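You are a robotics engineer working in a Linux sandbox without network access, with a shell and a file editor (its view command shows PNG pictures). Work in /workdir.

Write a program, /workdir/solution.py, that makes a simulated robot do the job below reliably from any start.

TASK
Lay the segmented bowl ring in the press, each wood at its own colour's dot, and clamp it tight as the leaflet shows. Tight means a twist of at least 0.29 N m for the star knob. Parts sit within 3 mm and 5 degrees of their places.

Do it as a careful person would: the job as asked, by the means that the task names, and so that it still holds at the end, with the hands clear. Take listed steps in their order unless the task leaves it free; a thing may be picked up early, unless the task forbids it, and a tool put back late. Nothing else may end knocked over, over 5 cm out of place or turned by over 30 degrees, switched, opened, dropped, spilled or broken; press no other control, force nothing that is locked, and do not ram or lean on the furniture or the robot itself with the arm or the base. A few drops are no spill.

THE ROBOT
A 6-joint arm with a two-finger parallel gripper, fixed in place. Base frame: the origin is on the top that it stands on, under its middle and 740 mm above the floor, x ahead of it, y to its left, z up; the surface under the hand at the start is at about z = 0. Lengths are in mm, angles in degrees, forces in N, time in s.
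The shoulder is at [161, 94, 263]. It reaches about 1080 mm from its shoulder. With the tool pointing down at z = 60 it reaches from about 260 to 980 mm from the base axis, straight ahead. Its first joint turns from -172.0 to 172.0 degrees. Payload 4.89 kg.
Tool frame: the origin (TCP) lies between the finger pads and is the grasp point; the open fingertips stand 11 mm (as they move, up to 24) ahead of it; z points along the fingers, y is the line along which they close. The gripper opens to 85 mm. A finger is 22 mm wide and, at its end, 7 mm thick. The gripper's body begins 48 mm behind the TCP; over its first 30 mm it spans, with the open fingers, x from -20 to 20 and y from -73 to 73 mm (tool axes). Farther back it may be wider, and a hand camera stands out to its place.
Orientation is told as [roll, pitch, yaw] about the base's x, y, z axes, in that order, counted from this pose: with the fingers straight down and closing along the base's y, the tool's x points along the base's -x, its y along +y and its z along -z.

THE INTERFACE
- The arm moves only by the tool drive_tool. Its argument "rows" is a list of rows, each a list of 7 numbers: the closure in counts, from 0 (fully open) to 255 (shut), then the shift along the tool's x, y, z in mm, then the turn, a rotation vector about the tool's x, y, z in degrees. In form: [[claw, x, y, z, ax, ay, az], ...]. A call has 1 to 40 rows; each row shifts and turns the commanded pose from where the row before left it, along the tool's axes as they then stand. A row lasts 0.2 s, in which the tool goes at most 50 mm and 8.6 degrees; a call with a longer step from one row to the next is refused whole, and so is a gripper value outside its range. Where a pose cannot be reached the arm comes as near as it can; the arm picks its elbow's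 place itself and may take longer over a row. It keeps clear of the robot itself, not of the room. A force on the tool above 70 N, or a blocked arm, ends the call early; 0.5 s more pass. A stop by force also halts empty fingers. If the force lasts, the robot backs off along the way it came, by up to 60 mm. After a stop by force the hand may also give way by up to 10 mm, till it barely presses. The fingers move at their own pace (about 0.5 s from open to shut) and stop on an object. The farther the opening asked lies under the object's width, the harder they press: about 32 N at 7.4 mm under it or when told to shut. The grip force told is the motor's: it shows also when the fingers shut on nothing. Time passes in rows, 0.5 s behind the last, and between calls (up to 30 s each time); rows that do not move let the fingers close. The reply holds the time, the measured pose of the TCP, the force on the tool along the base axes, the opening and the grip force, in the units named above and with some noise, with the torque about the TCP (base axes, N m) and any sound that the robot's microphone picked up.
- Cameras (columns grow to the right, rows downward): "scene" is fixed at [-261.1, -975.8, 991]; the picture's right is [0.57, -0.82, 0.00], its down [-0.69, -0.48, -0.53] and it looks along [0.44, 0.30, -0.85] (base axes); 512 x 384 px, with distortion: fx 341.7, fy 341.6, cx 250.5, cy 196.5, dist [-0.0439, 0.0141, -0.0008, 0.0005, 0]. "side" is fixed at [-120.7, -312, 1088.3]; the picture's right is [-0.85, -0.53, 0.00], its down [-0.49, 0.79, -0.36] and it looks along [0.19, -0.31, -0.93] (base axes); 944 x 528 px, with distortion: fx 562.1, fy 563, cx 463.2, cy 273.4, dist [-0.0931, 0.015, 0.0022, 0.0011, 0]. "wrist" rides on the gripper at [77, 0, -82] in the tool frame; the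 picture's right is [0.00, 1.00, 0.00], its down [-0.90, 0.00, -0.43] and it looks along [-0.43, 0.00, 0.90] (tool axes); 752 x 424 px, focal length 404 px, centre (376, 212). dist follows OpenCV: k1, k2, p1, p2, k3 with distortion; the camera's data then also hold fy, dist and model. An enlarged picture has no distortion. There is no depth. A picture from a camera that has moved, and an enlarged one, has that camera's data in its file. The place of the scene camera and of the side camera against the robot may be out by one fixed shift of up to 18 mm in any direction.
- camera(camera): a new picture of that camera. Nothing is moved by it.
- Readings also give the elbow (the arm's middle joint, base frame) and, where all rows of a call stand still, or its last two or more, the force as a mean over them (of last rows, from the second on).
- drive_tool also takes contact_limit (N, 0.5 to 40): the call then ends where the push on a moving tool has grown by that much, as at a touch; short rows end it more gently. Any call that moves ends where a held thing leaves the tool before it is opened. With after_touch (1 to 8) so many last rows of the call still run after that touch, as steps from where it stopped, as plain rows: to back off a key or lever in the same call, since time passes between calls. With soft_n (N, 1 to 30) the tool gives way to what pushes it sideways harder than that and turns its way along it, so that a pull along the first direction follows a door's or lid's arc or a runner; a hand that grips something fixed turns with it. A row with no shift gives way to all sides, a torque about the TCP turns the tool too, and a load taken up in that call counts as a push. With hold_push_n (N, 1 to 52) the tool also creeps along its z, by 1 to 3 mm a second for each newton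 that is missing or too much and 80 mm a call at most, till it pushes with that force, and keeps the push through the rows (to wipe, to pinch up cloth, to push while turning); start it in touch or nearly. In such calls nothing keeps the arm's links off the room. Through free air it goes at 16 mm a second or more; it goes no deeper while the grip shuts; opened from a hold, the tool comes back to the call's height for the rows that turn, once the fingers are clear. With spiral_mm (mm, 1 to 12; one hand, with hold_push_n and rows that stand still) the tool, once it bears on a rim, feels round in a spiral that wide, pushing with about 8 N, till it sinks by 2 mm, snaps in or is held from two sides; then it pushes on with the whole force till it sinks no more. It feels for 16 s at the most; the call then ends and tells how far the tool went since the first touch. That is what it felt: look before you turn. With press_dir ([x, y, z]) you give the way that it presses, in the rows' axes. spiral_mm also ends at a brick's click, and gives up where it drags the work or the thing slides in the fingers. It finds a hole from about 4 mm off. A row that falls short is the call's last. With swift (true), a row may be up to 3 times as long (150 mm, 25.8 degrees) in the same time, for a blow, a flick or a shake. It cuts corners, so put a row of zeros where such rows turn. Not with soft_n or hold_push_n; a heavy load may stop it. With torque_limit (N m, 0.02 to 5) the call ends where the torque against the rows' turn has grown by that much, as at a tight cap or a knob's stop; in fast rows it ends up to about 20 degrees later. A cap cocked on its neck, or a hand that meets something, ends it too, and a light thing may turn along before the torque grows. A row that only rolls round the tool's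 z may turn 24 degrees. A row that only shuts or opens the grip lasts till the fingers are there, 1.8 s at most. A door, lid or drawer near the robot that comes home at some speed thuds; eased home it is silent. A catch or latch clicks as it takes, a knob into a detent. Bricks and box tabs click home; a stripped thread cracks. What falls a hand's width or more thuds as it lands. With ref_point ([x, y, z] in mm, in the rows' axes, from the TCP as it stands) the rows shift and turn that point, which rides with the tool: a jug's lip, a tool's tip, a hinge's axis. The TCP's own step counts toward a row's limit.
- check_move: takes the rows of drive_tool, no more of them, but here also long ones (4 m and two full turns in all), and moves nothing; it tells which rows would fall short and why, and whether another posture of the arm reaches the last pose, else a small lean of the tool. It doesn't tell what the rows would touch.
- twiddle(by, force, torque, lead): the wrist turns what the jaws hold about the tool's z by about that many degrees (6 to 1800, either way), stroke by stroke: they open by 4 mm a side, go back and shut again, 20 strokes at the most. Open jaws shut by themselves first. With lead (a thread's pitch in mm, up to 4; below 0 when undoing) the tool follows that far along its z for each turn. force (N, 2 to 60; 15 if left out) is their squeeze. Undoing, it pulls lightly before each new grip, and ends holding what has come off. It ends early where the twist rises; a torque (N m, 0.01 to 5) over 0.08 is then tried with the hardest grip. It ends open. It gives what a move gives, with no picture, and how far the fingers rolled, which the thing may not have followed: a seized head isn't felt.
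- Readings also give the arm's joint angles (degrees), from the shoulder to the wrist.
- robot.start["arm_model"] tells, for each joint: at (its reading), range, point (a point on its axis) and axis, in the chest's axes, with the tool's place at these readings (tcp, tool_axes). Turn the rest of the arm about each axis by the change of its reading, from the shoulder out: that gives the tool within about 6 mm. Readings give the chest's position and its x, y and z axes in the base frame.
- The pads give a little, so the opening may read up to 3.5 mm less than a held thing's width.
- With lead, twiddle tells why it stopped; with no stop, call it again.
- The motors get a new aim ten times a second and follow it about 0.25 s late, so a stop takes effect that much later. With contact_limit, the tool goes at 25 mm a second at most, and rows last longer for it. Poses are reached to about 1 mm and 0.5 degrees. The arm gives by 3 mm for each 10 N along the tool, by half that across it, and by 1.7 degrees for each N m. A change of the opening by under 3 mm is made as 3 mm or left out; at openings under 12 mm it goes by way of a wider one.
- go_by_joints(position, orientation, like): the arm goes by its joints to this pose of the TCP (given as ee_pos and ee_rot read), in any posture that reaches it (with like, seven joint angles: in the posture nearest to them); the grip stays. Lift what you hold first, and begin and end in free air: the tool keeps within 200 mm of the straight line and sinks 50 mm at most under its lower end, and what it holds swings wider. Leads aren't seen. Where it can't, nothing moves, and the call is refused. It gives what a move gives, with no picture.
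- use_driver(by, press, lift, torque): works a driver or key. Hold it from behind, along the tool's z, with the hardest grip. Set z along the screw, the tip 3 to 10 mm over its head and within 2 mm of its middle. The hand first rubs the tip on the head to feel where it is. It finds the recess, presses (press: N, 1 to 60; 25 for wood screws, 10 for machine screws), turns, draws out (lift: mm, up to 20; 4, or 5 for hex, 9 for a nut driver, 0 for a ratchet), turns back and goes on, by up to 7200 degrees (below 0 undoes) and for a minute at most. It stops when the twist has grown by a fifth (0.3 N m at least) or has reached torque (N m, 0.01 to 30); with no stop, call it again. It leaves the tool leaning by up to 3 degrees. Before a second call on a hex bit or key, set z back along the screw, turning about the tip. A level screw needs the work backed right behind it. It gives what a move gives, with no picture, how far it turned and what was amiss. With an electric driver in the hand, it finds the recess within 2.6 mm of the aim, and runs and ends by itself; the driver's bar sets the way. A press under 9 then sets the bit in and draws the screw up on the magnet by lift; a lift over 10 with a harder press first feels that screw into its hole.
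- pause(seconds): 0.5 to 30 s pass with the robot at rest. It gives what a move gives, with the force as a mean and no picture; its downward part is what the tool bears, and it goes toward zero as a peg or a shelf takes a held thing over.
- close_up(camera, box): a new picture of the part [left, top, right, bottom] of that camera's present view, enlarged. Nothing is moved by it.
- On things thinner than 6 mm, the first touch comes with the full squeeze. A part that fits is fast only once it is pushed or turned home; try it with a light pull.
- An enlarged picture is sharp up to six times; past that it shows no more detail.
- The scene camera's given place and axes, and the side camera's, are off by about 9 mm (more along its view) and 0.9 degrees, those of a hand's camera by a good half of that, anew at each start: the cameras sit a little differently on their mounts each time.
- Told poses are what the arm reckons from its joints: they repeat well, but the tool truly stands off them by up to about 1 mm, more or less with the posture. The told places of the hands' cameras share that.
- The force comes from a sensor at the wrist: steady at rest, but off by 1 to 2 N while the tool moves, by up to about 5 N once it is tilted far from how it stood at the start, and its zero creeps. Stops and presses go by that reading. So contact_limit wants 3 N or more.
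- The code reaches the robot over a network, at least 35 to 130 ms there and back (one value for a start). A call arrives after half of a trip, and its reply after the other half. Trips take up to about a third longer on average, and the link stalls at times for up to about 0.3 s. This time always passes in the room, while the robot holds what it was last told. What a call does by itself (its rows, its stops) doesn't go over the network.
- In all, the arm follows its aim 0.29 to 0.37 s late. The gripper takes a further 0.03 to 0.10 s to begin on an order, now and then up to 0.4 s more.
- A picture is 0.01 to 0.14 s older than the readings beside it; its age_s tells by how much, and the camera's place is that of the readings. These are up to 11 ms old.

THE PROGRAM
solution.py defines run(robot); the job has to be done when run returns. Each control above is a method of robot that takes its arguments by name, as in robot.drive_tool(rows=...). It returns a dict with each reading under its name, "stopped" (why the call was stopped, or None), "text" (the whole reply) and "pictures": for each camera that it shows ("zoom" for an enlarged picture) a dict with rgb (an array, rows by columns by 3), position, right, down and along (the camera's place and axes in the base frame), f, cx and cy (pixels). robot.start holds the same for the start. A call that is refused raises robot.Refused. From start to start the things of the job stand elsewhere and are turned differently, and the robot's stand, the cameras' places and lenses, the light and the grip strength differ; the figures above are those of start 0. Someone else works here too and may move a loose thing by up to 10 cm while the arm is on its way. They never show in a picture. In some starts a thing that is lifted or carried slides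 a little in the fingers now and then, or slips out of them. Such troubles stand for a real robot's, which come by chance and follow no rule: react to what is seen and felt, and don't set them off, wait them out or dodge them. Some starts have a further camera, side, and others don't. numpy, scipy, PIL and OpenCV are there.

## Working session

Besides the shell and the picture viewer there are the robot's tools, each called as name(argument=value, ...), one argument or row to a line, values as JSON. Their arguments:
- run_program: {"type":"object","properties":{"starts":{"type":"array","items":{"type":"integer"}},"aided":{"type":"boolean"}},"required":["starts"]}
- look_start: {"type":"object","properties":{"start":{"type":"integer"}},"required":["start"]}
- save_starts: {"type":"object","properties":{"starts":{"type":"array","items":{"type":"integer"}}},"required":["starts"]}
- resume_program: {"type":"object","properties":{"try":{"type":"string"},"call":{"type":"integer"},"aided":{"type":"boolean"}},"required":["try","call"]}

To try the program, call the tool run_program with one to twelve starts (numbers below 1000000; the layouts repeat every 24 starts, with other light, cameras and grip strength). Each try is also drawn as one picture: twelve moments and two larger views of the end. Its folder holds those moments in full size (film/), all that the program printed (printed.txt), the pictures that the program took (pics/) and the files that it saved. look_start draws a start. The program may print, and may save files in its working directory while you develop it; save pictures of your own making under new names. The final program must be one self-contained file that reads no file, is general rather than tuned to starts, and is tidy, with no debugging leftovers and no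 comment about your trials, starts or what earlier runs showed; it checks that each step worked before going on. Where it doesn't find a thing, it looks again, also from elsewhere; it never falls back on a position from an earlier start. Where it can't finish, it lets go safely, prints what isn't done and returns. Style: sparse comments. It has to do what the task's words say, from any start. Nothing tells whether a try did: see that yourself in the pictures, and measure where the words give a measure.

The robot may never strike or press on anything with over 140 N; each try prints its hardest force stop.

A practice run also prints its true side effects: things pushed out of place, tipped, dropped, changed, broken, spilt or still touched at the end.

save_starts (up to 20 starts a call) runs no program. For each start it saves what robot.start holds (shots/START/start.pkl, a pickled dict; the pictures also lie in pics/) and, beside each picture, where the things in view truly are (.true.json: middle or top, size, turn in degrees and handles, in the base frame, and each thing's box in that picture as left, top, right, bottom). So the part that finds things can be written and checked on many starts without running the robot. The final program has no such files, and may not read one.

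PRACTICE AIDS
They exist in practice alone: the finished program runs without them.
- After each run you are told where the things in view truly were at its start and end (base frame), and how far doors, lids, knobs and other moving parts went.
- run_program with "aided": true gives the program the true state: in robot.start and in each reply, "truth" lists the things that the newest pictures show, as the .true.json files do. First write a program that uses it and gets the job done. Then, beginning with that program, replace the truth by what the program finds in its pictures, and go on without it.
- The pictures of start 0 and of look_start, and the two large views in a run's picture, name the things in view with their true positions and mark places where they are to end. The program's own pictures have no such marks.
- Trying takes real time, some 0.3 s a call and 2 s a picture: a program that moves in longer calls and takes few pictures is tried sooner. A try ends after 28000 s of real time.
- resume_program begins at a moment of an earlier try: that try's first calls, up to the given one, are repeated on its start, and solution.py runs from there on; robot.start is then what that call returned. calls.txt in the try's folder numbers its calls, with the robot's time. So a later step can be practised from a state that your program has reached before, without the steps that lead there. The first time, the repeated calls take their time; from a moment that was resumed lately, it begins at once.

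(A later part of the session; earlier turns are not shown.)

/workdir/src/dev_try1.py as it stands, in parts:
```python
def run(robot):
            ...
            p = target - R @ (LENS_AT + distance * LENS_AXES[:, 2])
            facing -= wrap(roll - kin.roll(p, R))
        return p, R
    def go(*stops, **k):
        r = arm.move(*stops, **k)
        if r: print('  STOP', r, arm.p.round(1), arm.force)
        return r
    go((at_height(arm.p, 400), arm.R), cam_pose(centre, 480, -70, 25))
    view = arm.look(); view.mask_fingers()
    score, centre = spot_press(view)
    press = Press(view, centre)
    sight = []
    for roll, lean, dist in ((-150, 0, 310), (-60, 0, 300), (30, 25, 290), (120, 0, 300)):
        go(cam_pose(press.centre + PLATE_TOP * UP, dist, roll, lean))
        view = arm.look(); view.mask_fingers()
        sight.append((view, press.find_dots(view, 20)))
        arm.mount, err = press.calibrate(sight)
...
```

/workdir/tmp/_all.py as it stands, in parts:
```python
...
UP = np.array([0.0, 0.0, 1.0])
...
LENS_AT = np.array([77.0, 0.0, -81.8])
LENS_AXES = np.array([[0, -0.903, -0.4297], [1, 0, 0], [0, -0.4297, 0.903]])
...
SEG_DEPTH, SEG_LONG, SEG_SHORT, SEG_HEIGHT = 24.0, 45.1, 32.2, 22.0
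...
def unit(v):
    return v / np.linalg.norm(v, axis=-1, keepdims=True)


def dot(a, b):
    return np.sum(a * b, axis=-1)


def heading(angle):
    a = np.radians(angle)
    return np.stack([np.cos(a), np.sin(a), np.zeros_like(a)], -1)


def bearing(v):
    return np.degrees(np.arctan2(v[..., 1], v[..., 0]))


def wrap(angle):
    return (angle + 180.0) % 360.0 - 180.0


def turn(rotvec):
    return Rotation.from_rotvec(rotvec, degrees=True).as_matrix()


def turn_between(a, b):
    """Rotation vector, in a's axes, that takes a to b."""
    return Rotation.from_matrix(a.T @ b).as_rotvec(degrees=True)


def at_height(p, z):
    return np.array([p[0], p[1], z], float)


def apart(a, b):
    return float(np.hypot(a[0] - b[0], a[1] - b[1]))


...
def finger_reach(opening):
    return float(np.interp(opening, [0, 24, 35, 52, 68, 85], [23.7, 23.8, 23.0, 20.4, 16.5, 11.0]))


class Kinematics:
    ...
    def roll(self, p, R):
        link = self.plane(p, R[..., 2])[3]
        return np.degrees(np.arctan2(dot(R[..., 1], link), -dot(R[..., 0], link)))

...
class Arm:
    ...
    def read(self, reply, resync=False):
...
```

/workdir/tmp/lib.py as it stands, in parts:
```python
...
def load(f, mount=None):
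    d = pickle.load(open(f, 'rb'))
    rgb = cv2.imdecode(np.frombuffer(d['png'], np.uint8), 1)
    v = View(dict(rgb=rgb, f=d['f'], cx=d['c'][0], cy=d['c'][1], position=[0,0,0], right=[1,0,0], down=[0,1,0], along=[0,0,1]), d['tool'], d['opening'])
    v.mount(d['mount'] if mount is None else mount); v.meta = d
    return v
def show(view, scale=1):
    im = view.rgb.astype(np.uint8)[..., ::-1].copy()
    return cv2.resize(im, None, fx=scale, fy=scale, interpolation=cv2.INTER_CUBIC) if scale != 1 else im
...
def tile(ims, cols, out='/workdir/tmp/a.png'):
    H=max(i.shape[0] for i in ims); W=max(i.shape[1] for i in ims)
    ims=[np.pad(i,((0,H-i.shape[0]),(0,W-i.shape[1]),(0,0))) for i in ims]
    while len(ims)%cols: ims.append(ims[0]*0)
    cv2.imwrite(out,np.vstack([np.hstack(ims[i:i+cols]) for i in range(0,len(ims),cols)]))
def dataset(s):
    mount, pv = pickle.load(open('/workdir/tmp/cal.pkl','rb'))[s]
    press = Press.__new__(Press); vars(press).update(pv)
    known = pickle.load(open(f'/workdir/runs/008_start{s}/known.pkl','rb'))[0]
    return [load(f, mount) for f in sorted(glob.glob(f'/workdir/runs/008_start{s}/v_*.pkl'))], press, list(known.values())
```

View /workdir/tmp/a.png

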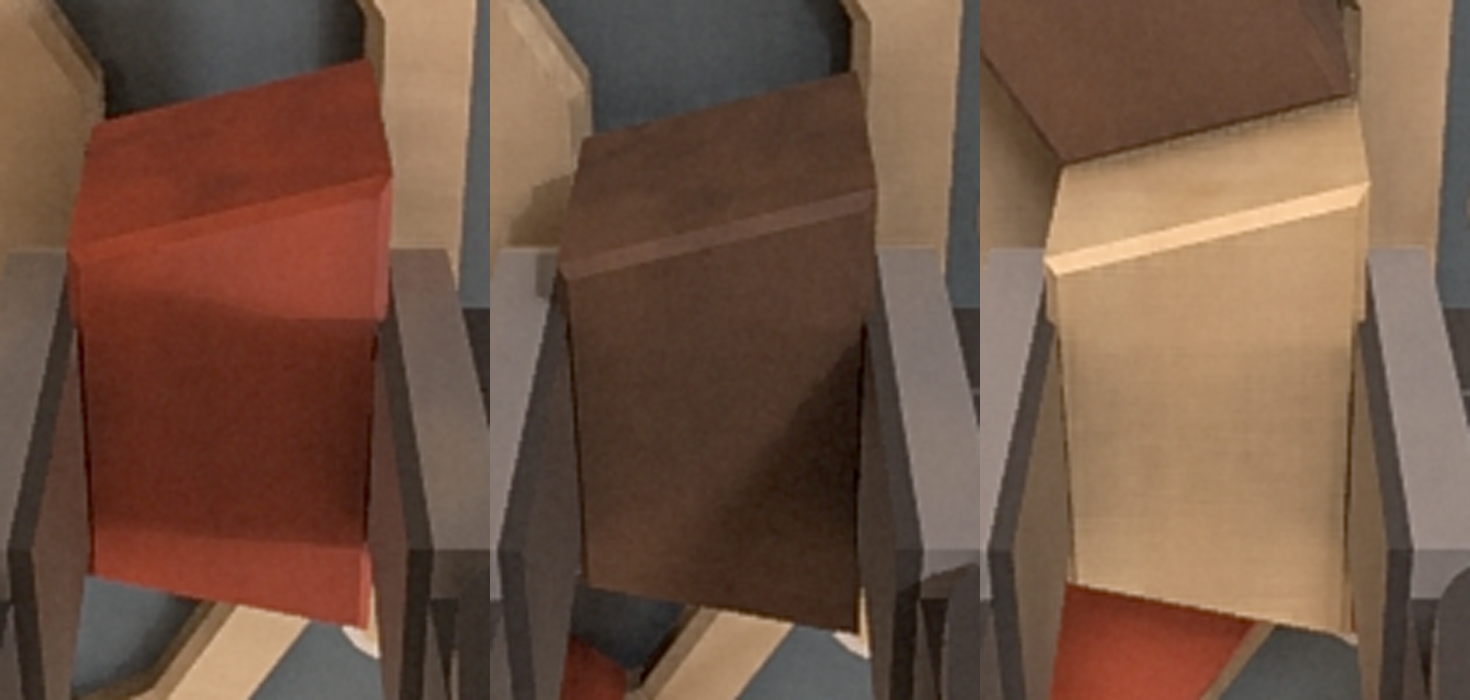

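```bash
cd /workdir && cat > src/c_view.py <<'EOF'
def ramp(x, low, high):
    return np.clip((x - low) / (high - low), 0, 1).astype(np.float32)


def grid(centre, half, pitch, z):
    steps = np.arange(-half, half + pitch / 2, pitch)
    x, y = np.meshgrid(centre[0] + steps, centre[1] + steps, indexing="ij")
    return np.stack([x, y, np.full_like(x, z)], -1)


def ring_mean(image, seen, pitch, inner, outer):
    """Mean of a top view over a ring round every point, and the share of the ring that is seen."""
    n = int(outer / pitch) + 1
    r = np.hypot(*np.mgrid[-n:n + 1, -n:n + 1]) * pitch
    kernel = ((r >= inner) & (r <= outer)).astype(np.float32)
    kernel /= kernel.sum()
    seen = seen.astype(np.float32)
    share = cv2.filter2D(seen, -1, kernel, borderType=cv2.BORDER_CONSTANT)
    total = cv2.filter2D(image * seen, -1, kernel, borderType=cv2.BORDER_CONSTANT)
    return total / np.maximum(share, 1e-3), share


def peaks(score, least, spacing):
    """Indices of the local maxima above `least`, the highest first."""
    found = np.argwhere((score == maximum_filter(score, spacing)) & (score > least))
    return sorted(map(tuple, found), key=lambda i: -score[i])


class View:
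    """A picture with the pose of its camera."""

    def __init__(self, picture, tool=None, opening=None):
        self.rgb = np.asarray(picture["rgb"], np.float32)
        self.focal = np.array([picture["f"], picture.get("fy", picture["f"])])
        self.centre = np.array([picture["cx"], picture["cy"]])
        self.dist = picture.get("dist")
        self.p = np.array(picture["position"], float)
        self.R = np.array([picture["right"], picture["down"], picture["along"]], float).T
        self.tool, self.opening = tool, opening
        smooth = cv2.GaussianBlur(self.rgb, (0, 0), 0.7)
        self.log = np.log(smooth + 6.0)
        self.smooth = np.dstack([smooth, cv2.GaussianBlur(self.rgb.mean(axis=2), (0, 0), 4.0) + 12.0])
        self.open = np.ones(self.rgb.shape[:2], np.float32)
        self.woods = None

    def mount(self, error):
        p, R = self.tool
        self.p, self.R = p + R @ (LENS_AT + error[:3]), R @ LENS_AXES @ turn(error[3:])
        return self

    def hide(self, corners):
        """Masks what a convex solid with these corners covers."""
        depth = (corners - self.p) @ self.R[:, 2] - 20.0
        cuts = [a + (b - a) * da / (da - db) for a, da in zip(corners, depth) if da > 0
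                for b, db in zip(corners, depth) if db <= 0]
        if depth.max() > 0:
            pixels = self.project(np.array([*corners[depth > 0], *cuts]))
            cv2.fillConvexPoly(self.open, cv2.convexHull(pixels.round().astype(np.int32)), 0.0)

    def hide_fingers(self):
        p, R = self.tool
        half, tip = self.opening / 2, finger_reach(self.opening)
        for section in (((-0.5, 1.5), (9, 1.5), (-0.5, -40), (17, -40)), ((5, -8), (15, -8), (5, -50), (30, -50)),
                        ((8, -36), (30, -36), (8, -70), (60, -70))):
            for side in (1, -1):
                corners = [(x, side * (half + y), tip + z) for x in (-12.5, 13.5) for y, z in section]
                self.hide(p + np.array(corners) @ R.T)

    def tint(self, table):
        """Tells the woods apart by how much redder and yellower than the table they are."""
        soft = np.log(cv2.GaussianBlur(self.rgb, (0, 0), 1.0) + 6.0) - table
        red, yellow = soft[..., 0] - soft[..., 1], soft[..., 1] - soft[..., 2]
        wood = ramp(red + 0.7 * yellow + 0.12 * np.clip(soft[..., 1], -1, 0.5), 0.09, 0.19)
        padauk, dark = ramp(red, 0.38, 0.55), ramp(red - 0.5 * yellow - 0.05 * soft[..., 1], 0.05, 0.13)
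        self.woods = {"padauk": padauk, "walnut": wood * dark * (1 - padauk), "maple": wood * (1 - dark)}
        self.coloured = np.maximum(wood, ramp(np.hypot(red, yellow), 0.25, 0.35))

    def project(self, points):
        q = (points - self.p) @ self.R
        q = q[..., :2] / np.maximum(q[..., 2:], 1.0)
        if self.dist is not None:
            k1, k2, p1, p2, k3 = self.dist
            x, y = np.moveaxis(np.clip(q, -1.5, 1.5), -1, 0)
            r2 = x * x + y * y
            s = 1 + r2 * (k1 + r2 * (k2 + r2 * k3))
            q = np.stack([x * s + 2 * p1 * x * y + p2 * (r2 + 2 * x * x),
                          y * s + 2 * p2 * x * y + p1 * (r2 + 2 * y * y)], -1)
        return q * self.focal + self.centre

    def scale(self, point):
        """Pixels to the millimetre at a point."""
        return self.focal[0] / max((point - self.p) @ self.R[:, 2], 1.0)

    def at(self, image, pixels):
        """Samples an image between its pixels; outside of it the value is 0."""
        flat = np.asarray(pixels, np.float32).reshape(-1, 2)
        rows = np.pad(flat, ((0, -len(flat) % 512), (0, 0))).reshape(-1, 512, 2)
        values = cv2.remap(image, np.clip(rows, -9, 9999), None, cv2.INTER_LINEAR)
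        return values.reshape(-1, *image.shape[2:])[:len(flat)].reshape(np.shape(pixels)[:-1] + image.shape[2:])

    def sample(self, image, points):
        return self.at(image, self.project(points))

    def sees(self, points):
        return self.sample(self.open, points) > 0.99


EOF
cat > src/e_parts.py <<'EOF'
class Shape:
    """A rigid shape, as points along its edges with their directions and the normals of the two faces there."""

    def __init__(self, size, edges, core):
        self.size, self.core = np.array(size, float), np.array(core, float)
        self.points, self.tangents, self.faces = (np.concatenate(part) for part in zip(*edges))

    def match(self, view, p, R, blur, wood=None):
        """How well the picture shows the shape at each of the poses, from 0 to about 1."""
        rays = np.einsum("bi,bij->bj", view.p - p, R)[:, None] - self.points
        facing = (np.einsum("bni,nfi->bnf", rays, self.faces) > 0).sum(axis=2)
        used = facing.any(axis=0)
        place = lambda local: view.project(p[:, None] + local @ R.transpose(0, 2, 1))
        facing, points = facing[:, used], self.points[used]
        pixels = place(points)
        along = place(points + self.tangents[used]) - pixels
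        length = np.linalg.norm(along, axis=2) + 1e-9
        across = along[..., ::-1] * [1, -1] / length[..., None]
        across *= np.sign(dot(across, place(points + self.faces[used].sum(axis=1)) - pixels))[..., None]
        across *= max(blur * view.scale(p[0]), 0.9)
        seen = np.minimum(view.at(view.open, pixels + across), view.at(view.open, pixels - across))
        outer, inner = view.at(view.smooth, pixels + across), view.at(view.smooth, pixels - across)
        step = np.linalg.norm((outer - inner)[..., :3], axis=2) / ((outer + inner)[..., 3] / 2 + 1)
        edge = step / (step + 0.15)
        outline, crease = (facing == 1) * length, (facing == 2) * length * (0.4 if blur < 1.2 else 0.0)
        if wood is not None:
            within, beyond = view.at(view.woods[wood], pixels - across), view.at(view.woods[wood], pixels + across)
            edge = np.where(facing == 1, 0.6 * edge + 0.4 * (within - beyond), edge)
        weight = outline + crease
        score = (weight * seen * edge).sum(axis=1) / (weight * (0.75 * seen + 0.25)).sum(axis=1)
        if wood is not None:
            core = place(self.core)
            visible = view.at(view.open, core)
            score *= ((view.at(view.woods[wood], core) * visible).sum(axis=1) + 0.1) / (visible.sum(axis=1) + 0.2)
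        return score


def lathe(profile, count, lobes=0.0):
    """Edges of a round body, from its profile as (radius, height) going up the outside and into the hole."""
    angles = np.arange(count) * 360.0 / count
    out, sway = heading(angles), np.radians(6 * angles)[:, None]
    profile, edges = np.array(profile, float), []
    normals = unit(np.diff(profile, axis=0))[:, ::-1] * [1, -1]
    for (radius, height), faces in zip(profile[1:-1], zip(normals[:-1], normals[1:])):
        wave = lobes if radius > 20 else 0.0
        tangents = unit(np.cross(UP, out) * radius - out * 6 * wave * np.sin(sway))
        sideways = np.cross(tangents, UP)
        edges.append((out * (radius + wave * np.cos(sway)) + height * UP, tangents,
                      np.stack([sideways * r + UP * z for r, z in faces], 1)))
    return edges


def segment_shape():
    slant, half = (SEG_LONG - SEG_SHORT) / 2 / SEG_DEPTH, SEG_HEIGHT / 2

    def level(inset, z):
        x = SEG_DEPTH / 2 - inset
        return np.array([[sx * x, sy * ((SEG_LONG + SEG_SHORT) / 4 + sx * x * slant - inset), z]
                         for sx, sy in ((1, -1), (1, 1), (-1, 1), (-1, -1))])

    levels = [level(1, -half), level(0, 1 - half), level(0, half - 1), level(1, half)]
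    walls = [unit(np.cross(np.roll(low, -1, 0) - low, high - low)) for low, high in zip(levels, levels[1:])]
    walls = [np.tile(-UP, (4, 1)), *walls, np.tile(UP, (4, 1))]
    lines = [(ring[i - 1], ring[i], walls[k][i - 1], walls[k + 1][i - 1]) for k, ring in enumerate(levels) for i in range(4)]
    lines += [(levels[1][i], levels[2][i], walls[2][i - 1], walls[2][i]) for i in range(4)]
    edges = []
    for a, b, *faces in lines:
        count = round(np.linalg.norm(b - a) / 4.5)
        t = (np.arange(count)[:, None] + 0.5) / count
        edges.append((a + t * (b - a), np.tile(unit(b - a), (count, 1)), np.tile(faces, (count, 1, 1))))
    return Shape((SEG_DEPTH, SEG_LONG, SEG_HEIGHT), edges, list(product((-7, 7), (-12, 0, 12), (-7, 7))))


SEGMENT = segment_shape()
SHAPES = {
    "padauk": SEGMENT, "walnut": SEGMENT, "maple": SEGMENT,
    "disc": Shape((152, 152, 32), lathe([(0, -16), (76, -16), (76, -4), (0, -4)], 60)
                  + lathe([(23, 0), (23, 16), (6, 16), (6, 0)], 24), 55 * heading(np.arange(0, 360, 30.0)) - 4 * UP),
    "collar": Shape((34, 34, 10), lathe([(0, -5), (17, -5), (17, 5), (0, 5)], 36)
                    + lathe([(9, 4.5), (5.6, 4.5), (5.6, 0)], 18), [(0, 0, 0)]),
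    "knob": Shape((50, 50, 24), lathe([(0, 1), (22.9, 1), (22.9, 9.5), (0, 12)], 48, lobes=2.1)
                  + lathe([(9, 11.5), (5.4, 11.5), (5.4, 0)], 18), [(0, 0, 0)]),
}
WOODS = ("padauk", "walnut", "maple")
SEGMENT_RESTS = [np.eye(3), turn([0, 90, 0]), turn([0, -90, 0]), turn([-90, 0, 0]) @ turn([0, 0, -15])]


def climb(score, start, spread, blurs, count=260):
    """Cross-entropy search for the best score, which is sharpened from round to round."""
    random = np.random.default_rng(0)
    mean, cover = np.array(start, float), np.diag(np.square(spread))
    for blur in blurs:
        tries = np.vstack([mean, random.multivariate_normal(mean, cover, count)])
        best = tries[np.argsort(-score(tries, blur))[:count // 14]]
        offsets = best - best[:8].mean(axis=0)
        mean, cover = best[:8].mean(axis=0), 0.15 * cover + 1.3 * offsets.T @ offsets / len(best)
    return mean, float(score(mean[None], blurs[-1])[0])


@dataclass(eq=False)
class Part:
    """A loose part, with the pose of its middle and how well a picture showed it there."""

    kind: str
    p: np.ndarray
    R: np.ndarray
    score: float = 0.0
    scale: float = 0.0

    @property
    def shape(self):
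        return SHAPES[self.kind]

    def outline(self):
        return self.p + self.shape.points @ self.R.T

    def upright(self):
        return abs(self.R[2, 2]) > 0.995

    def match(self, view, p, R, blur):
        return self.shape.match(view, p, R, blur, self.kind if self.kind in WOODS else None)

    def refit(self, view, freedoms, blurs=(3, 2, 1.5, 1, 0.7, 0.4, 0.3), pull=0.0):
        """The best match within the freedoms, each of them a likely (shift, turn) in the base frame."""
        freedoms = np.array(freedoms, float)

        def poses(x):
            return self.p + x @ freedoms[:, 0], turn(x @ freedoms[:, 1]) @ self.R

        def score(x, blur):
            return self.match(view, *poses(x), blur) - pull * np.linalg.norm(x, axis=1)

        x, best = climb(score, np.zeros(len(freedoms)), np.ones(len(freedoms)), blurs)
        return Part(self.kind, *poses(x), best + pull * np.linalg.norm(x), view.scale(self.p))


def sliding(shift, spin):
    return [(shift * np.eye(3)[0], 0 * UP), (shift * np.eye(3)[1], 0 * UP), (0 * UP, spin * UP)]


def floating(shift, spin):
    return [(shift * axis, 0 * UP) for axis in np.eye(3)] + [(0 * UP, spin * axis) for axis in np.eye(3)]


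def fit_segment(view, wood, seed, rest, floor=0.0):
    """The best pose near the seed for a segment that rests on one of its faces."""
    height = floor - (SEGMENT.points @ rest.T)[:, 2].min()
    seed = view.p + (seed - view.p) * (height - view.p[2]) / (seed[2] - view.p[2])
    yaws, places = np.arange(0, 360, 15.0), grid(seed, 5, 5, height).reshape(-1, 3)
    p, R = np.repeat(places, len(yaws), 0), np.tile(turn(yaws[:, None] * UP) @ rest, (len(places), 1, 1))
    scores = SEGMENT.match(view, p, R, 4.0, wood).reshape(len(places), -1)
    by_yaw = scores.max(axis=0)
    tops = [k for k in np.argsort(-by_yaw) if by_yaw[k] >= max(by_yaw[k - 1], by_yaw[(k + 1) % len(yaws)])]
    starts = [Part(wood, places[scores[:, k].argmax()], R[k]) for k in tops[:3] if by_yaw[k] > 0.6 * by_yaw.max()]
    fits = [part.refit(view, sliding(2.5, 7), (3, 2, 1.5, 1)) for part in starts]
    return max(fits, key=lambda part: part.score).refit(view, sliding(0.5, 1.5), (0.7, 0.4, 0.3))


def segment_seeds(view, middle, half):
    points = grid(middle, half, 2.5, SEG_HEIGHT / 2)
    seen = view.sees(points)
    for wood in WOODS:
        image = view.sample(view.woods[wood], points) * seen
        around = ring_mean(image, seen, 2.5, 38, 48)[0]
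        score = cv2.GaussianBlur(image, (0, 0), 3.2) - 0.8 * around
        yield from ((wood, points[i]) for i in peaks(score, 0.42, 11))


def round_seeds(view, kind, middle, half):
    """Places where the edges of a top view run round the part's rim and its hole."""
    radius, z, pitch = {"disc": (76, 12, 2.5), "collar": (17, 10, 1.25), "knob": (23, 21, 1.5)}[kind]
    points = grid(middle, half, pitch, z)
    top = cv2.GaussianBlur(view.sample(view.log, points), (0, 0), 0.8)
    seen = cv2.erode(view.sees(points).astype(np.float32), np.ones((5, 5)))
    slope = (cv2.Sobel(top, -1, 0, 1) + 1j * cv2.Sobel(top, -1, 1, 0)) / 8
    lines = seen * (slope**2).sum(axis=2) / ((np.abs(slope) ** 2).sum(axis=2) + 0.002)
    score = 0.0
    for r, width, weight in ((radius, 2.5 if kind == "knob" else pitch, 1.0), (5.5, pitch, 0.5 * (kind != "disc"))):
        n = int(r / pitch) + 4
        offset = (np.arange(-n, n + 1)[:, None] + 1j * np.arange(-n, n + 1)) * pitch + 1e-6
        ring = np.abs(np.abs(offset) - r) <= width
        kernel = ring * (offset / np.abs(offset)) ** 2 / ring.sum()
        score = score + weight * sum(cv2.filter2D(np.float32(part(lines)), -1, np.float32(part(kernel)))
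                                     for part in (np.real, np.imag))
    return [(score[i], at_height(points[i], SHAPES[kind].size[2] / 2)) for i in peaks(score, 0.2, 15)]


def fit_round(view, kind, seed):
    yaws = (0, 20, 40) if kind == "knob" else (0,)
    fits = [Part(kind, seed, turn(yaw * UP)).refit(view, sliding(2, 6 * (kind == "knob")), (2, 1.5, 1, 0.7, 0.4, 0.3))
            for yaw in yaws]
    return max(fits, key=lambda part: part.score)


EOF
sed -i 's/view.mask_fingers()/view.hide_fingers()/g' src/dev_*.py
cat > tmp/t6.py <<'EOF'
from lib import *
import warnings
KIND={'map':'maple','wal':'walnut','pad':'padauk','pre':'disc','ste':'collar','sta':'knob'}
def table_of(view,press):
    pts=np.concatenate([press.centre+r*heading(np.arange(0,360,3.)) for r in (185,200,215)])
    L=view.sample(view.log,pts[view.sees(pts)]); g=np.median(L[:,1])
    return np.median(L-L[:,1:2],axis=0)+g
if __name__=='__main__':
  for s in map(int,sys.argv[1:]):
    views,press,things=dataset(s); tab=table_of(views[0],press)
    for i,v in enumerate(views):
        if i in (1,2,3,4): continue
        v.hide_fingers(); v.tint(tab); t=time.time(); res=[]
        v.hide(press.centre+np.array([[x,y,z] for x in(-125,125) for y in (-125,125) for z in (0,24)])@turn(UP*(press.yaw+(30 if s in(33,44) else 0))).T)
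        mid=at_height(v.p+v.R[:,2]*v.p[2]/-v.R[2,2],0); half=min(v.p[2]*1.2,550)
        for wood,seed in segment_seeds(v,mid,half):
            p=fit_segment(v,wood,seed,np.eye(3))
            tr=min(things,key=lambda t:apart(t['centre'],p.p)); d=apart(tr['centre'],p.p)
            if d<15 and KIND.get(tr['name'][:3])==wood: res.append(f"{wood[0]}{p.score:.2f}:{d:.1f}/{wrap(bearing(p.R[:,0])-tr['yaw']):.0f}")
            else: res.append(f"X{wood[0]}{p.score:.2f}")
        print(s,i,f'{time.time()-t:.1f}s',' '.join(res))
EOF
cd tmp && python t6.py 24 33
```

```text
24 0 4.6s p0.72:3.2/-1 p0.73:2.2/-0 p0.74:0.9/-1 w0.70:1.8/1 w0.62:2.2/-1 w0.55:3.4/1 m0.63:2.1/2 m0.66:1.9/1 m0.65:2.4/0 m0.67:1.6/-0 Xm0.40 Xm0.37 Xm0.25 Xm0.25 Xm0.26 Xm0.30 Xm0.28
24 5 4.2s p0.72:0.3/-1 p0.76:2.5/-1 w0.69:2.0/-0 w0.61:1.6/-1 Xw0.30 Xw0.22 Xw0.22 Xw0.16 m0.68:1.6/-2 m0.67:0.6/2 m0.73:0.8/0 m0.72:1.2/-1 m0.67:1.5/-1 m0.71:1.5/-1 Xm0.43 Xm0.43 Xm0.36 Xm0.33 Xm0.32 Xm0.29 Xm0.36 Xm0.35
24 6 3.0s p0.74:1.3/-0 p0.63:2.1/0 w0.47:2.7/1 Xw0.35 m0.66:2.7/1 m0.68:1.9/-1 Xm0.34 Xm0.39 Xm0.46 Xm0.29 Xm0.30 Xm0.31 Xm0.12
24 7 2.6s Xw0.27 Xm0.35 Xm0.40 Xm0.40 Xm0.27 Xm0.27 Xm0.31 Xm0.27 Xm0.29 Xm0.30 Xm0.30 Xm0.33 Xm0.39
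24 8 2.0s p0.68:0.6/-2 p0.51:2.2/-0 w0.66:1.2/0 w0.55:1.3/-0 w0.62:1.1/-0 m0.57:1.5/-0 m0.65:1.1/0 m0.65:1.0/-0 m0.53:1.8/-1 m0.31:12.7/75 m0.52:0.7/1
24 9 0.8s p0.63:1.5/-0 w0.62:0.7/-0 w0.65:0.4/0 m0.62:0.8/0 m0.52:1.3/-0
24 10 1.0s p0.76:1.2/-0 w0.61:0.6/-0 m0.63:0.9/-0 m0.64:0.6/1 Xm0.35 m0.44:6.6/-106
24 11 1.1s p0.68:0.9/-1 p0.59:2.2/-0 w0.61:1.0/-1 m0.63:1.6/-0 m0.63:0.5/1 m0.66:1.5/-0 m0.29:7.3/-77
24 12 1.3s p0.73:0.9/-0 w0.70:0.7/-0 w0.58:2.7/-0 w0.65:0.9/1 m0.62:1.1/0 m0.49:2.0/-0 m0.59:1.1/0
24 13 0.5s p0.73:1.9/-0 w0.61:1.2/0 w0.55:1.5/0
24 14 0.4s p0.75:0.5/-1 m0.59:1.6/-0
24 15 0.6s Xm0.24 Xm0.22 Xm0.23
24 16 0.8s p0.70:1.1/-0 w0.61:2.1/0 Xw0.41 m0.55:1.9/-1
24 17 0.3s Xm0.23
33 0 4.1s p0.76:1.5/-0 p0.73:1.4/-0 p0.77:1.0/-0 w0.70:1.4/-1 w0.56:2.2/-0 m0.64:1.8/0 m0.66:2.1/1 m0.66:1.8/0 m0.65:1.6/1 m0.64:2.2/-1 m0.71:2.3/0 Xm0.40 Xm0.34 Xm0.30 Xm0.25 Xm0.21
33 5 5.5s p0.77:1.3/0 p0.77:1.4/0 p0.40:8.2/-77 w0.74:1.6/-1 w0.67:1.6/-1 Xw0.29 Xw0.22 Xw0.31 Xw0.21 Xw0.29 Xw0.23 Xw0.23 m0.69:1.5/0 m0.69:2.3/0 m0.69:2.2/-0 m0.69:2.5/-0 m0.72:1.9/0 m0.62:1.9/2 Xm0.45 Xm0.35 Xm0.31 Xm0.33 Xm0.29 Xm0.35 Xm0.20
33 6 2.7s p0.74:1.8/-0 Xw0.35 m0.67:2.4/0 m0.69:2.6/-0 Xm0.32 Xm0.39 Xm0.33 Xm0.46 Xm0.46 m0.52:2.5/-1 Xm0.33 Xm0.27 Xm0.36 Xm0.16
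33 7 3.0s Xw0.24 Xw0.18 Xw0.16 Xm0.40 Xm0.35 Xm0.32 Xm0.30 Xm0.30 Xm0.29 Xm0.24 Xm0.29 Xm0.29
33 8 2.0s p0.69:1.2/0 p0.77:0.3/-0 w0.70:0.7/0 w0.69:0.8/-1 w0.32:7.3/-77 m0.58:1.2/0 m0.49:0.6/1 m0.61:1.2/-1 m0.66:1.2/-1 m0.63:0.9/0 m0.56:0.4/-0
33 9 1.4s p0.57:0.8/-0 w0.67:0.2/-1 w0.66:0.1/-0 m0.62:1.1/-1 m0.59:0.2/0 m0.42:1.4/-1
33 10 1.5s p0.78:1.0/0 p0.72:1.2/0 w0.64:1.9/-0 m0.61:0.7/1 m0.62:2.1/-0 m0.63:1.8/-0 m0.62:1.1/-1
33 11 2.5s p0.73:1.4/0 p0.73:1.1/0 w0.36:2.7/-178 m0.61:0.9/0 m0.61:1.9/-1 m0.61:1.9/-0 m0.61:1.8/-0 m0.62:1.0/-0 Xm0.32 m0.44:1.5/2
33 12 1.0s p0.73:1.1/0 w0.64:0.8/-1 w0.44:1.2/0 m0.50:0.7/1 m0.46:8.0/105
33 13 1.2s p0.75:0.6/-1 p0.51:0.7/1 w0.71:0.2/-0 w0.74:0.3/-1 m0.58:0.4/-0 m0.54:1.1/-1 m0.59:0.7/-0
33 14 0.5s p0.67:1.4/1 w0.65:0.8/-0 m0.52:0.2/0
33 15 1.2s p0.75:0.6/0 p0.53:1.4/1 w0.66:0.9/-0 w0.48:1.4/-0 m0.59:1.5/0 m0.46:0.5/-0 m0.63:1.8/-1
33 16 1.1s Xm0.22 Xm0.26 Xm0.26 Xm0.26 Xm0.22 Xm0.20
33 17 0.8s p0.75:0.5/-0 w0.75:0.2/-1 Xw0.35 m0.56:0.6/-1
33 18 2.5s Xp0.19 Xw0.31 Xw0.31 Xw0.35 Xw0.27 Xw0.28 Xm0.35 Xm0.32 Xm0.30 Xm0.24 Xm0.33
```

```bash
cd /workdir/tmp && cat > t7.py <<'EOF'
from t6 import *
ims=[]
for s in map(int,sys.argv[1:]):
    views,press,things=dataset(s); tab=table_of(views[0],press)
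    out={k:[] for k in ('disc','collar','knob')}; t=time.time()
    for i,v in enumerate(views):
        v.hide_fingers(); v.tint(tab)
        v.hide(press.centre+np.array([[x,y,z] for x in(-125,125) for y in (-125,125) for z in (0,24)])@turn(UP*(press.yaw+(30 if s in(33,44) else 0))).T)
        mid=at_height(v.p+v.R[:,2]*v.p[2]/-v.R[2,2],0); half=min(v.p[2]*1.0,500)
        for kind in out:
            tr=[t for t in things if KIND.get(t['name'][:3])==kind][0]; hit=False
            for sc,seed in round_seeds(v,kind,mid,half)[:3]:
                p=fit_round(v,kind,seed); d=apart(tr['centre'],p.p)
                if d<10:
                    hit=True; out[kind].append(f"[{i}] {sc:.2f} {p.score:.2f}:{d:.1f}"+(f"/{(bearing(p.R[:,0])-tr['yaw'])%60:.0f}" if kind=='knob' else ''))
                    if v.scale(p.p)>1.5 and kind!='disc':
                        im=show(v,3); px=v.project(p.outline())
                        for q in px: cv2.circle(im,tuple(np.round((q+0.5)*3-0.5).astype(int).tolist()),1,(0,255,0),-1)
                        c=(v.project(p.p)*3).astype(int); ims.append((255*(im[max(c[1]-190,0):c[1]+190,max(c[0]-190,0):c[0]+190]/255)**0.6).astype(np.uint8))
                elif p.score>0.42: out[kind].append(f"X{i} {sc:.2f} {p.score:.2f}")
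            if not hit and v.sees(np.array(tr['centre'])): out[kind].append(f'MISS{i}')
    for k in out: print(s,k,' | '.join(out[k]))
    print(round((time.time()-t)/len(views),1),'s per view')
tile(ims[:8],4)
EOF
python t7.py 24 28 33 41 44
```

```text
24 disc [0] 0.61 0.69:1.6 | [1] 0.49 0.52:1.8 | [2] 0.55 0.62:1.5 | [4] 0.53 0.59:1.5 | [6] 0.65 0.70:0.4 | [7] 0.82 0.77:1.0 | [15] 0.88 0.82:0.8
24 collar [0] 1.25 0.69:0.6 | X0 0.69 0.48 | X0 0.68 0.51 | [1] 0.63 0.62:1.1 | X2 0.52 0.47 | X2 0.49 0.42 | X2 0.48 0.45 | [4] 0.95 0.62:1.4 | X5 0.85 0.53 | X5 0.71 0.56 | X5 0.61 0.44 | [6] 1.18 0.70:2.0 | X6 0.77 0.54 | X6 0.69 0.54 | X7 0.51 0.44 | X7 0.50 0.43 | X10 0.50 0.42 | [16] 1.33 0.71:0.7
24 knob X0 1.13 0.54 | [0] 1.11 0.77:1.6/29 | X0 0.98 0.45 | X1 0.58 0.49 | X2 0.85 0.44 | X2 0.56 0.50 | X3 0.35 0.45 | X4 0.89 0.45 | X4 0.59 0.47 | X5 0.95 0.72 | X5 0.59 0.47 | X6 1.07 0.56 | X6 0.90 0.44 | X6 0.66 0.56 | X7 1.12 0.59 | [7] 1.09 0.72:1.5/29 | X7 0.57 0.52 | X15 1.06 0.45 | X16 0.42 0.43 | [17] 1.16 0.53:0.3/31
1.5 s per view
28 disc [0] 0.60 0.56:1.5 | [1] 0.46 0.49:0.3 | [2] 0.53 0.61:0.9 | [4] 0.58 0.59:0.4 | [6] 0.75 0.71:1.1 | [7] 0.81 0.75:0.7 | [15] 0.92 0.79:1.0 | [16] 0.32 0.38:1.5
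28 collar [0] 1.35 0.76:1.8 | X0 0.59 0.53 | [1] 1.39 0.73:1.6 | X1 0.40 0.44 | [2] 1.15 0.72:1.7 | [3] 1.40 0.73:1.5 | X3 0.62 0.49 | X3 0.58 0.45 | [5] 1.44 0.75:0.4 | X5 0.81 0.56 | X5 0.59 0.45 | [6] 1.35 0.76:1.7 | X6 0.76 0.50 | X6 0.68 0.53 | X7 0.56 0.54 | X7 0.49 0.47 | X17 0.86 0.44 | X17 0.79 0.45 | X17 0.66 0.49
28 knob [0] 0.99 0.68:2.2/30 | X0 0.95 0.45 | X0 0.72 0.50 | X1 0.69 0.55 | X1 0.49 0.45 | [3] 0.96 0.61:2.0/31 | [3] 0.65 0.61:2.1/31 | X4 0.94 0.42 | X5 0.93 0.44 | X5 0.87 0.69 | X5 0.64 0.47 | X6 1.11 0.53 | [6] 0.99 0.71:1.7/30 | X6 0.91 0.44 | [7] 1.22 0.68:2.1/31 | X7 1.15 0.58 | X7 0.49 0.58 | X11 0.46 0.45 | X15 1.00 0.44 | [15] 0.49 0.42:1.6/32 | [16] 1.13 0.51:1.4/28 | X17 0.84 0.49 | X17 0.63 0.45
1.3 s per view
33 disc [0] 0.55 0.58:2.0 | [1] 0.44 0.32:3.4 | [2] 0.46 0.47:1.8 | [4] 0.55 0.63:1.8 | [6] 0.67 0.72:2.5 | [7] 0.81 0.74:1.6 | [16] 0.93 0.79:1.5
33 collar [0] 1.17 0.71:1.2 | X0 0.63 0.56 | X0 0.53 0.47 | [1] 0.84 0.65:1.0 | X1 0.45 0.49 | X3 0.38 0.47 | [4] 1.12 0.62:0.5 | X4 0.60 0.51 | X5 0.84 0.58 | X5 0.68 0.47 | X5 0.60 0.58 | [6] 1.15 0.70:2.1 | X6 0.73 0.48 | X6 0.69 0.54 | X7 0.58 0.48 | X13 0.58 0.45 | X15 0.51 0.42 | [16] 1.06 0.67:1.1 | X17 0.52 0.42 | X18 0.81 0.49 | X18 0.71 0.53 | X18 0.69 0.47
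33 knob X0 0.94 0.47 | X0 0.79 0.68 | X0 0.68 0.50 | MISS0 | X1 0.80 0.57 | [1] 0.39 0.59:2.2/30 | X3 0.48 0.67 | X3 0.38 0.52 | [4] 0.97 0.75:2.7/31 | X4 0.82 0.43 | X5 0.89 0.72 | X5 0.71 0.56 | X5 0.71 0.50 | X6 1.09 0.53 | X6 0.92 0.48 | X6 0.67 0.58 | X7 1.16 0.57 | X7 0.44 0.56 | X7 0.41 0.43 | X12 0.65 0.42 | [13] 0.73 0.57:1.6/28 | X14 0.65 0.45 | X15 0.75 0.44 | X16 1.07 0.46 | [17] 1.03 0.62:2.1/30 | X18 0.82 0.51 | X18 0.69 0.44 | X18 0.61 0.47
1.2 s per view
41 disc [4] 0.36 0.38:3.1 | [7] 0.92 0.76:1.2
41 collar [0] 1.43 0.78:3.0 | X0 0.62 0.59 | X0 0.57 0.43 | X1 0.60 0.50 | [3] 1.12 0.65:2.1 | X3 0.57 0.47 | X3 0.47 0.53 | [4] 0.91 0.63:2.2 | X5 0.67 0.59 | X5 0.65 0.46 | X5 0.63 0.46 | X6 0.83 0.57 | X6 0.68 0.58 | X6 0.64 0.49 | [7] 1.39 0.82:1.8 | X7 0.60 0.53 | X7 0.57 0.54 | X11 0.49 0.42 | [14] 1.44 0.84:0.8
41 knob X0 1.13 0.44 | [0] 1.05 0.74:4.5/30 | X0 0.69 0.47 | X1 0.50 0.51 | X1 0.42 0.48 | X2 0.68 0.45 | X3 0.52 0.47 | X3 0.48 0.50 | X4 0.56 0.44 | X4 0.54 0.48 | X5 0.75 0.70 | X5 0.59 0.51 | X5 0.57 0.43 | X6 0.97 0.71 | X6 0.64 0.52 | X6 0.59 0.44 | X7 1.13 0.55 | X7 1.12 0.47 | [7] 0.88 0.69:2.3/28 | X8 0.71 0.42 | X8 0.62 0.44 | [15] 0.93 0.64:1.1/30
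1.3 s per view
44 disc [0] 0.96 0.70:1.1 | [6] 0.44 0.41:9.8 | [7] 0.95 0.79:1.1 | [14] 0.94 0.75:1.0 | [17] 0.54 0.65:1.4
44 collar [0] 1.25 0.68:1.6 | X0 0.65 0.50 | X0 0.59 0.44 | [1] 0.94 0.56:1.0 | X1 0.60 0.47 | [2] 1.19 0.64:0.7 | [3] 0.52 0.58:1.3 | X3 0.42 0.44 | X4 0.57 0.46 | X5 0.83 0.52 | X5 0.69 0.56 | X5 0.63 0.49 | [6] 0.96 0.59:1.0 | X6 0.79 0.54 | [7] 0.91 0.57:1.6 | X7 0.70 0.54 | X7 0.54 0.44 | X8 0.53 0.46 | [14] 1.13 0.61:1.8 | [15] 1.08 0.61:1.1 | [16] 1.27 0.65:0.1 | X16 0.45 0.52 | X17 0.82 0.49 | X17 0.73 0.52 | X17 0.67 0.54
44 knob X0 1.05 0.50 | X0 0.93 0.44 | X0 0.84 0.65 | [1] 0.81 0.73:1.7/27 | X1 0.65 0.50 | [2] 1.08 0.73:1.0/30 | X2 0.68 0.43 | X3 0.39 0.49 | [4] 1.05 0.68:1.3/30 | X5 0.97 0.70 | X5 0.68 0.56 | X5 0.67 0.46 | [6] 1.01 0.72:1.7/30 | X6 0.98 0.46 | X6 0.65 0.51 | X7 1.08 0.56 | X7 1.02 0.42 | X7 0.62 0.54 | X14 1.03 0.47 | [15] 1.07 0.61:2.2/29 | [16] 1.06 0.59:1.5/29 | X16 0.41 0.52 | X17 0.70 0.44 | X17 0.67 0.47 | X17 0.60 0.45
1.6 s per view
```

View /workdir/tmp/a.png

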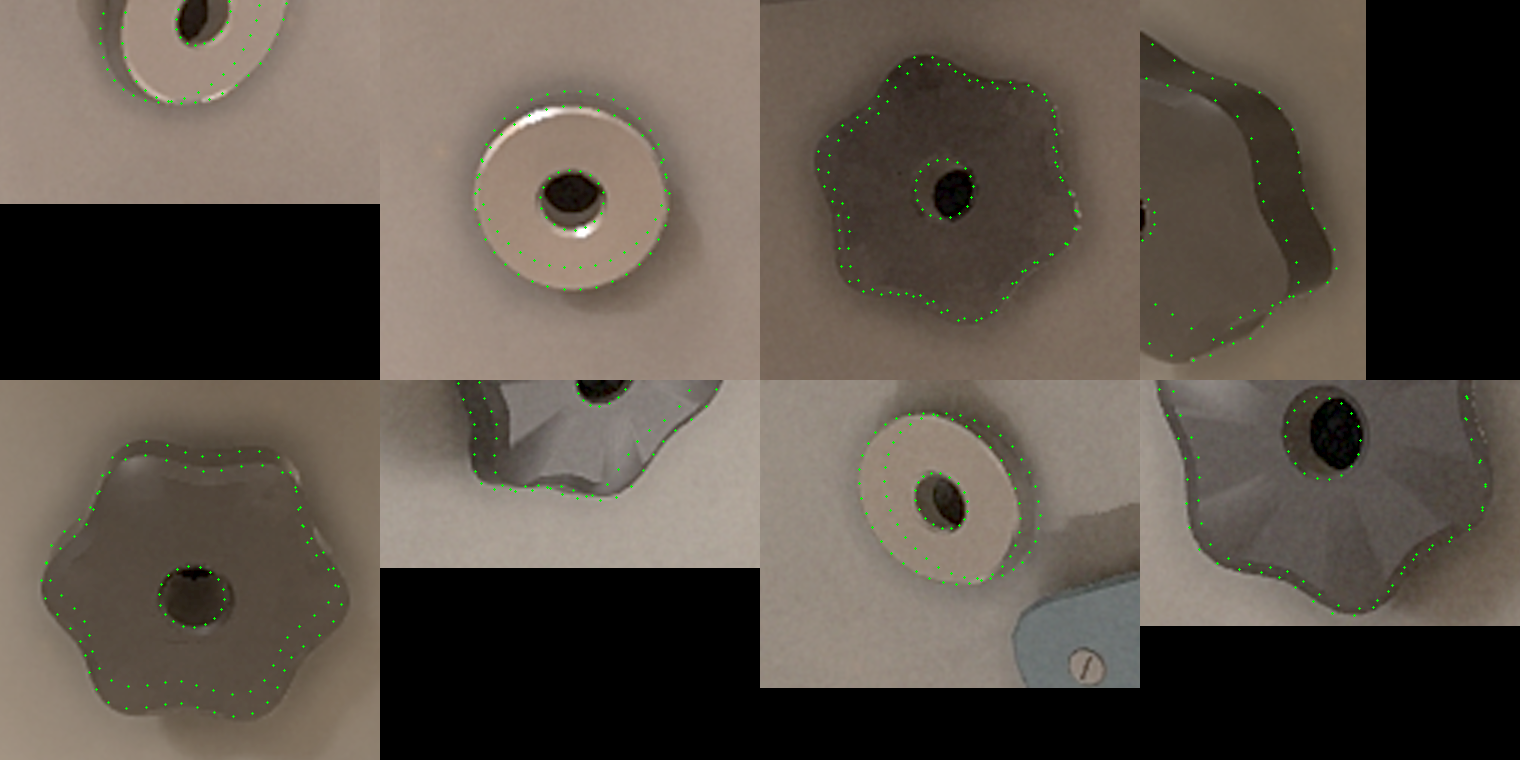

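```bash
cd /workdir && python - <<'EOF'
s=open('src/e_parts.py').read()
a=s.index('    "disc": Shape'); b=s.index('}\nWOODS')
s=s[:a]+'''    "disc": Shape((152, 152, 32), lathe([(0, -16), (75, -16), (76, -15), (76, -5), (75, -4), (0, -4)], 48)
                  + lathe([(23, 0), (23, 15), (22, 16), (6.4, 16), (5.4, 15)], 24),
                  55 * heading(np.arange(0, 360, 30.0)) - 4 * UP),
    "collar": Shape((34, 34, 10), lathe([(0, -5), (16, -5), (17, -4), (17, 4), (16, 5), (0, 5)], 36)
                    + lathe([(9, 5), (6.4, 5), (5.4, 4), (5.4, 0)], 14), 12 * heading(np.arange(0, 360, 45.0)) + 5 * UP),
    "knob": Shape((50, 50, 24), lathe([(0, 0), (22.9, 0), (22.9, 10), (0, 13)], 48, lobes=2.1)
                  + lathe([(9, 12), (6, 12), (6, 0)], 10), 14 * heading(np.arange(0, 360, 45.0)) + 11 * UP),
'''+s[b:]
open('src/e_parts.py','w').write(s)
EOF
cd tmp; cat >> lib.py <<'EOF'
def overlay(v, part, scale=3, half=190, gamma=0.6, centre=None):
    im=(255*(show(v,scale)/255)**gamma).astype(np.uint8); sh=part.shape
    rays=(v.p-part.p)@part.R-sh.points; f=(np.einsum('ni,nfi->nf',rays,sh.faces)>0).sum(1)
    for q,k in zip(v.project(part.outline()),f):
        if k: cv2.circle(im,tuple(np.round((q+0.5)*scale-0.5).astype(int).tolist()),1,(0,255,0) if k==1 else (255,128,0),-1)
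    c=((v.project(part.p) if centre is None else np.array(centre))*scale).astype(int); im=np.pad(im,((half,half),(half,half),(0,0)))
    c=np.clip(c,0,[im.shape[1]-2*half,im.shape[0]-2*half])
    return im[c[1]:c[1]+2*half,c[0]:c[0]+2*half]
EOF
cat > t8.py <<'EOF'
from lib import *
things,pv,mount,_,_=pickle.load(open('/workdir/runs/009_start24/known.pkl','rb')); c=pv['centre']
ims=[]
for f,kind,z,yaw,sc in (('010_start24/v_003','disc',56,0,1.5),('010_start24/v_004','disc',56,0,2.5),('012_start24/v_006','collar',77,0,4),('012_start24/v_012','knob',99.4,-54+30,2.4),('012_start24/v_013','knob',95.4,125+30,2.4),('012_start24/v_011','knob',104,-85+30,2.4)):
    v=load(f'/workdir/runs/{f}.pkl'); v.hide_fingers()
    p=Part(kind,c+z*UP,turn(yaw*UP)); q=p.refit(v,sliding(1,2*(kind=='knob')),(1,.7,.4,.3)); r=p.refit(v,floating(1,1),(1,.7,.7,.4,.4,.3))
    print(kind,(q.p-p.p),round(q.score,2),(r.p-p.p),turn_between(p.R,r.R),round(r.score,2))
    v.rgb=v.rgb*(0.6+0.4*v.open[...,None])
    ims.append(overlay(v,p,sc,260))
tile(ims,3)
EOF
python t8.py
```

```text
disc [0.29 0.3  0.  ] 0.4 [-0.23  0.25  1.4 ] [-0.24 -0.03 -0.95] 0.62
disc [-0.4  -0.07  0.  ] 0.68 [-0.47  0.22  1.37] [ 0.11 -0.1  -1.25] 0.71
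collar [0.59 0.58 0.  ] 0.57 [0.48 0.94 0.69] [-0.45 -0.2   0.38] 0.58
knob [ 0.2  -0.76  0.  ] 0.63 [ 0.82 -1.65  1.85] [ 0.76  0.29 -1.08] 0.73
knob [ 0.11 -0.48  0.  ] 0.6 [ 0.72 -1.21  1.94] [-0.89 -0.43 -0.21] 0.71
knob [-0.25  0.18  0.  ] 0.51 [-0.36  0.91  1.72] [-1.76 -0.24 -1.39] 0.68
```

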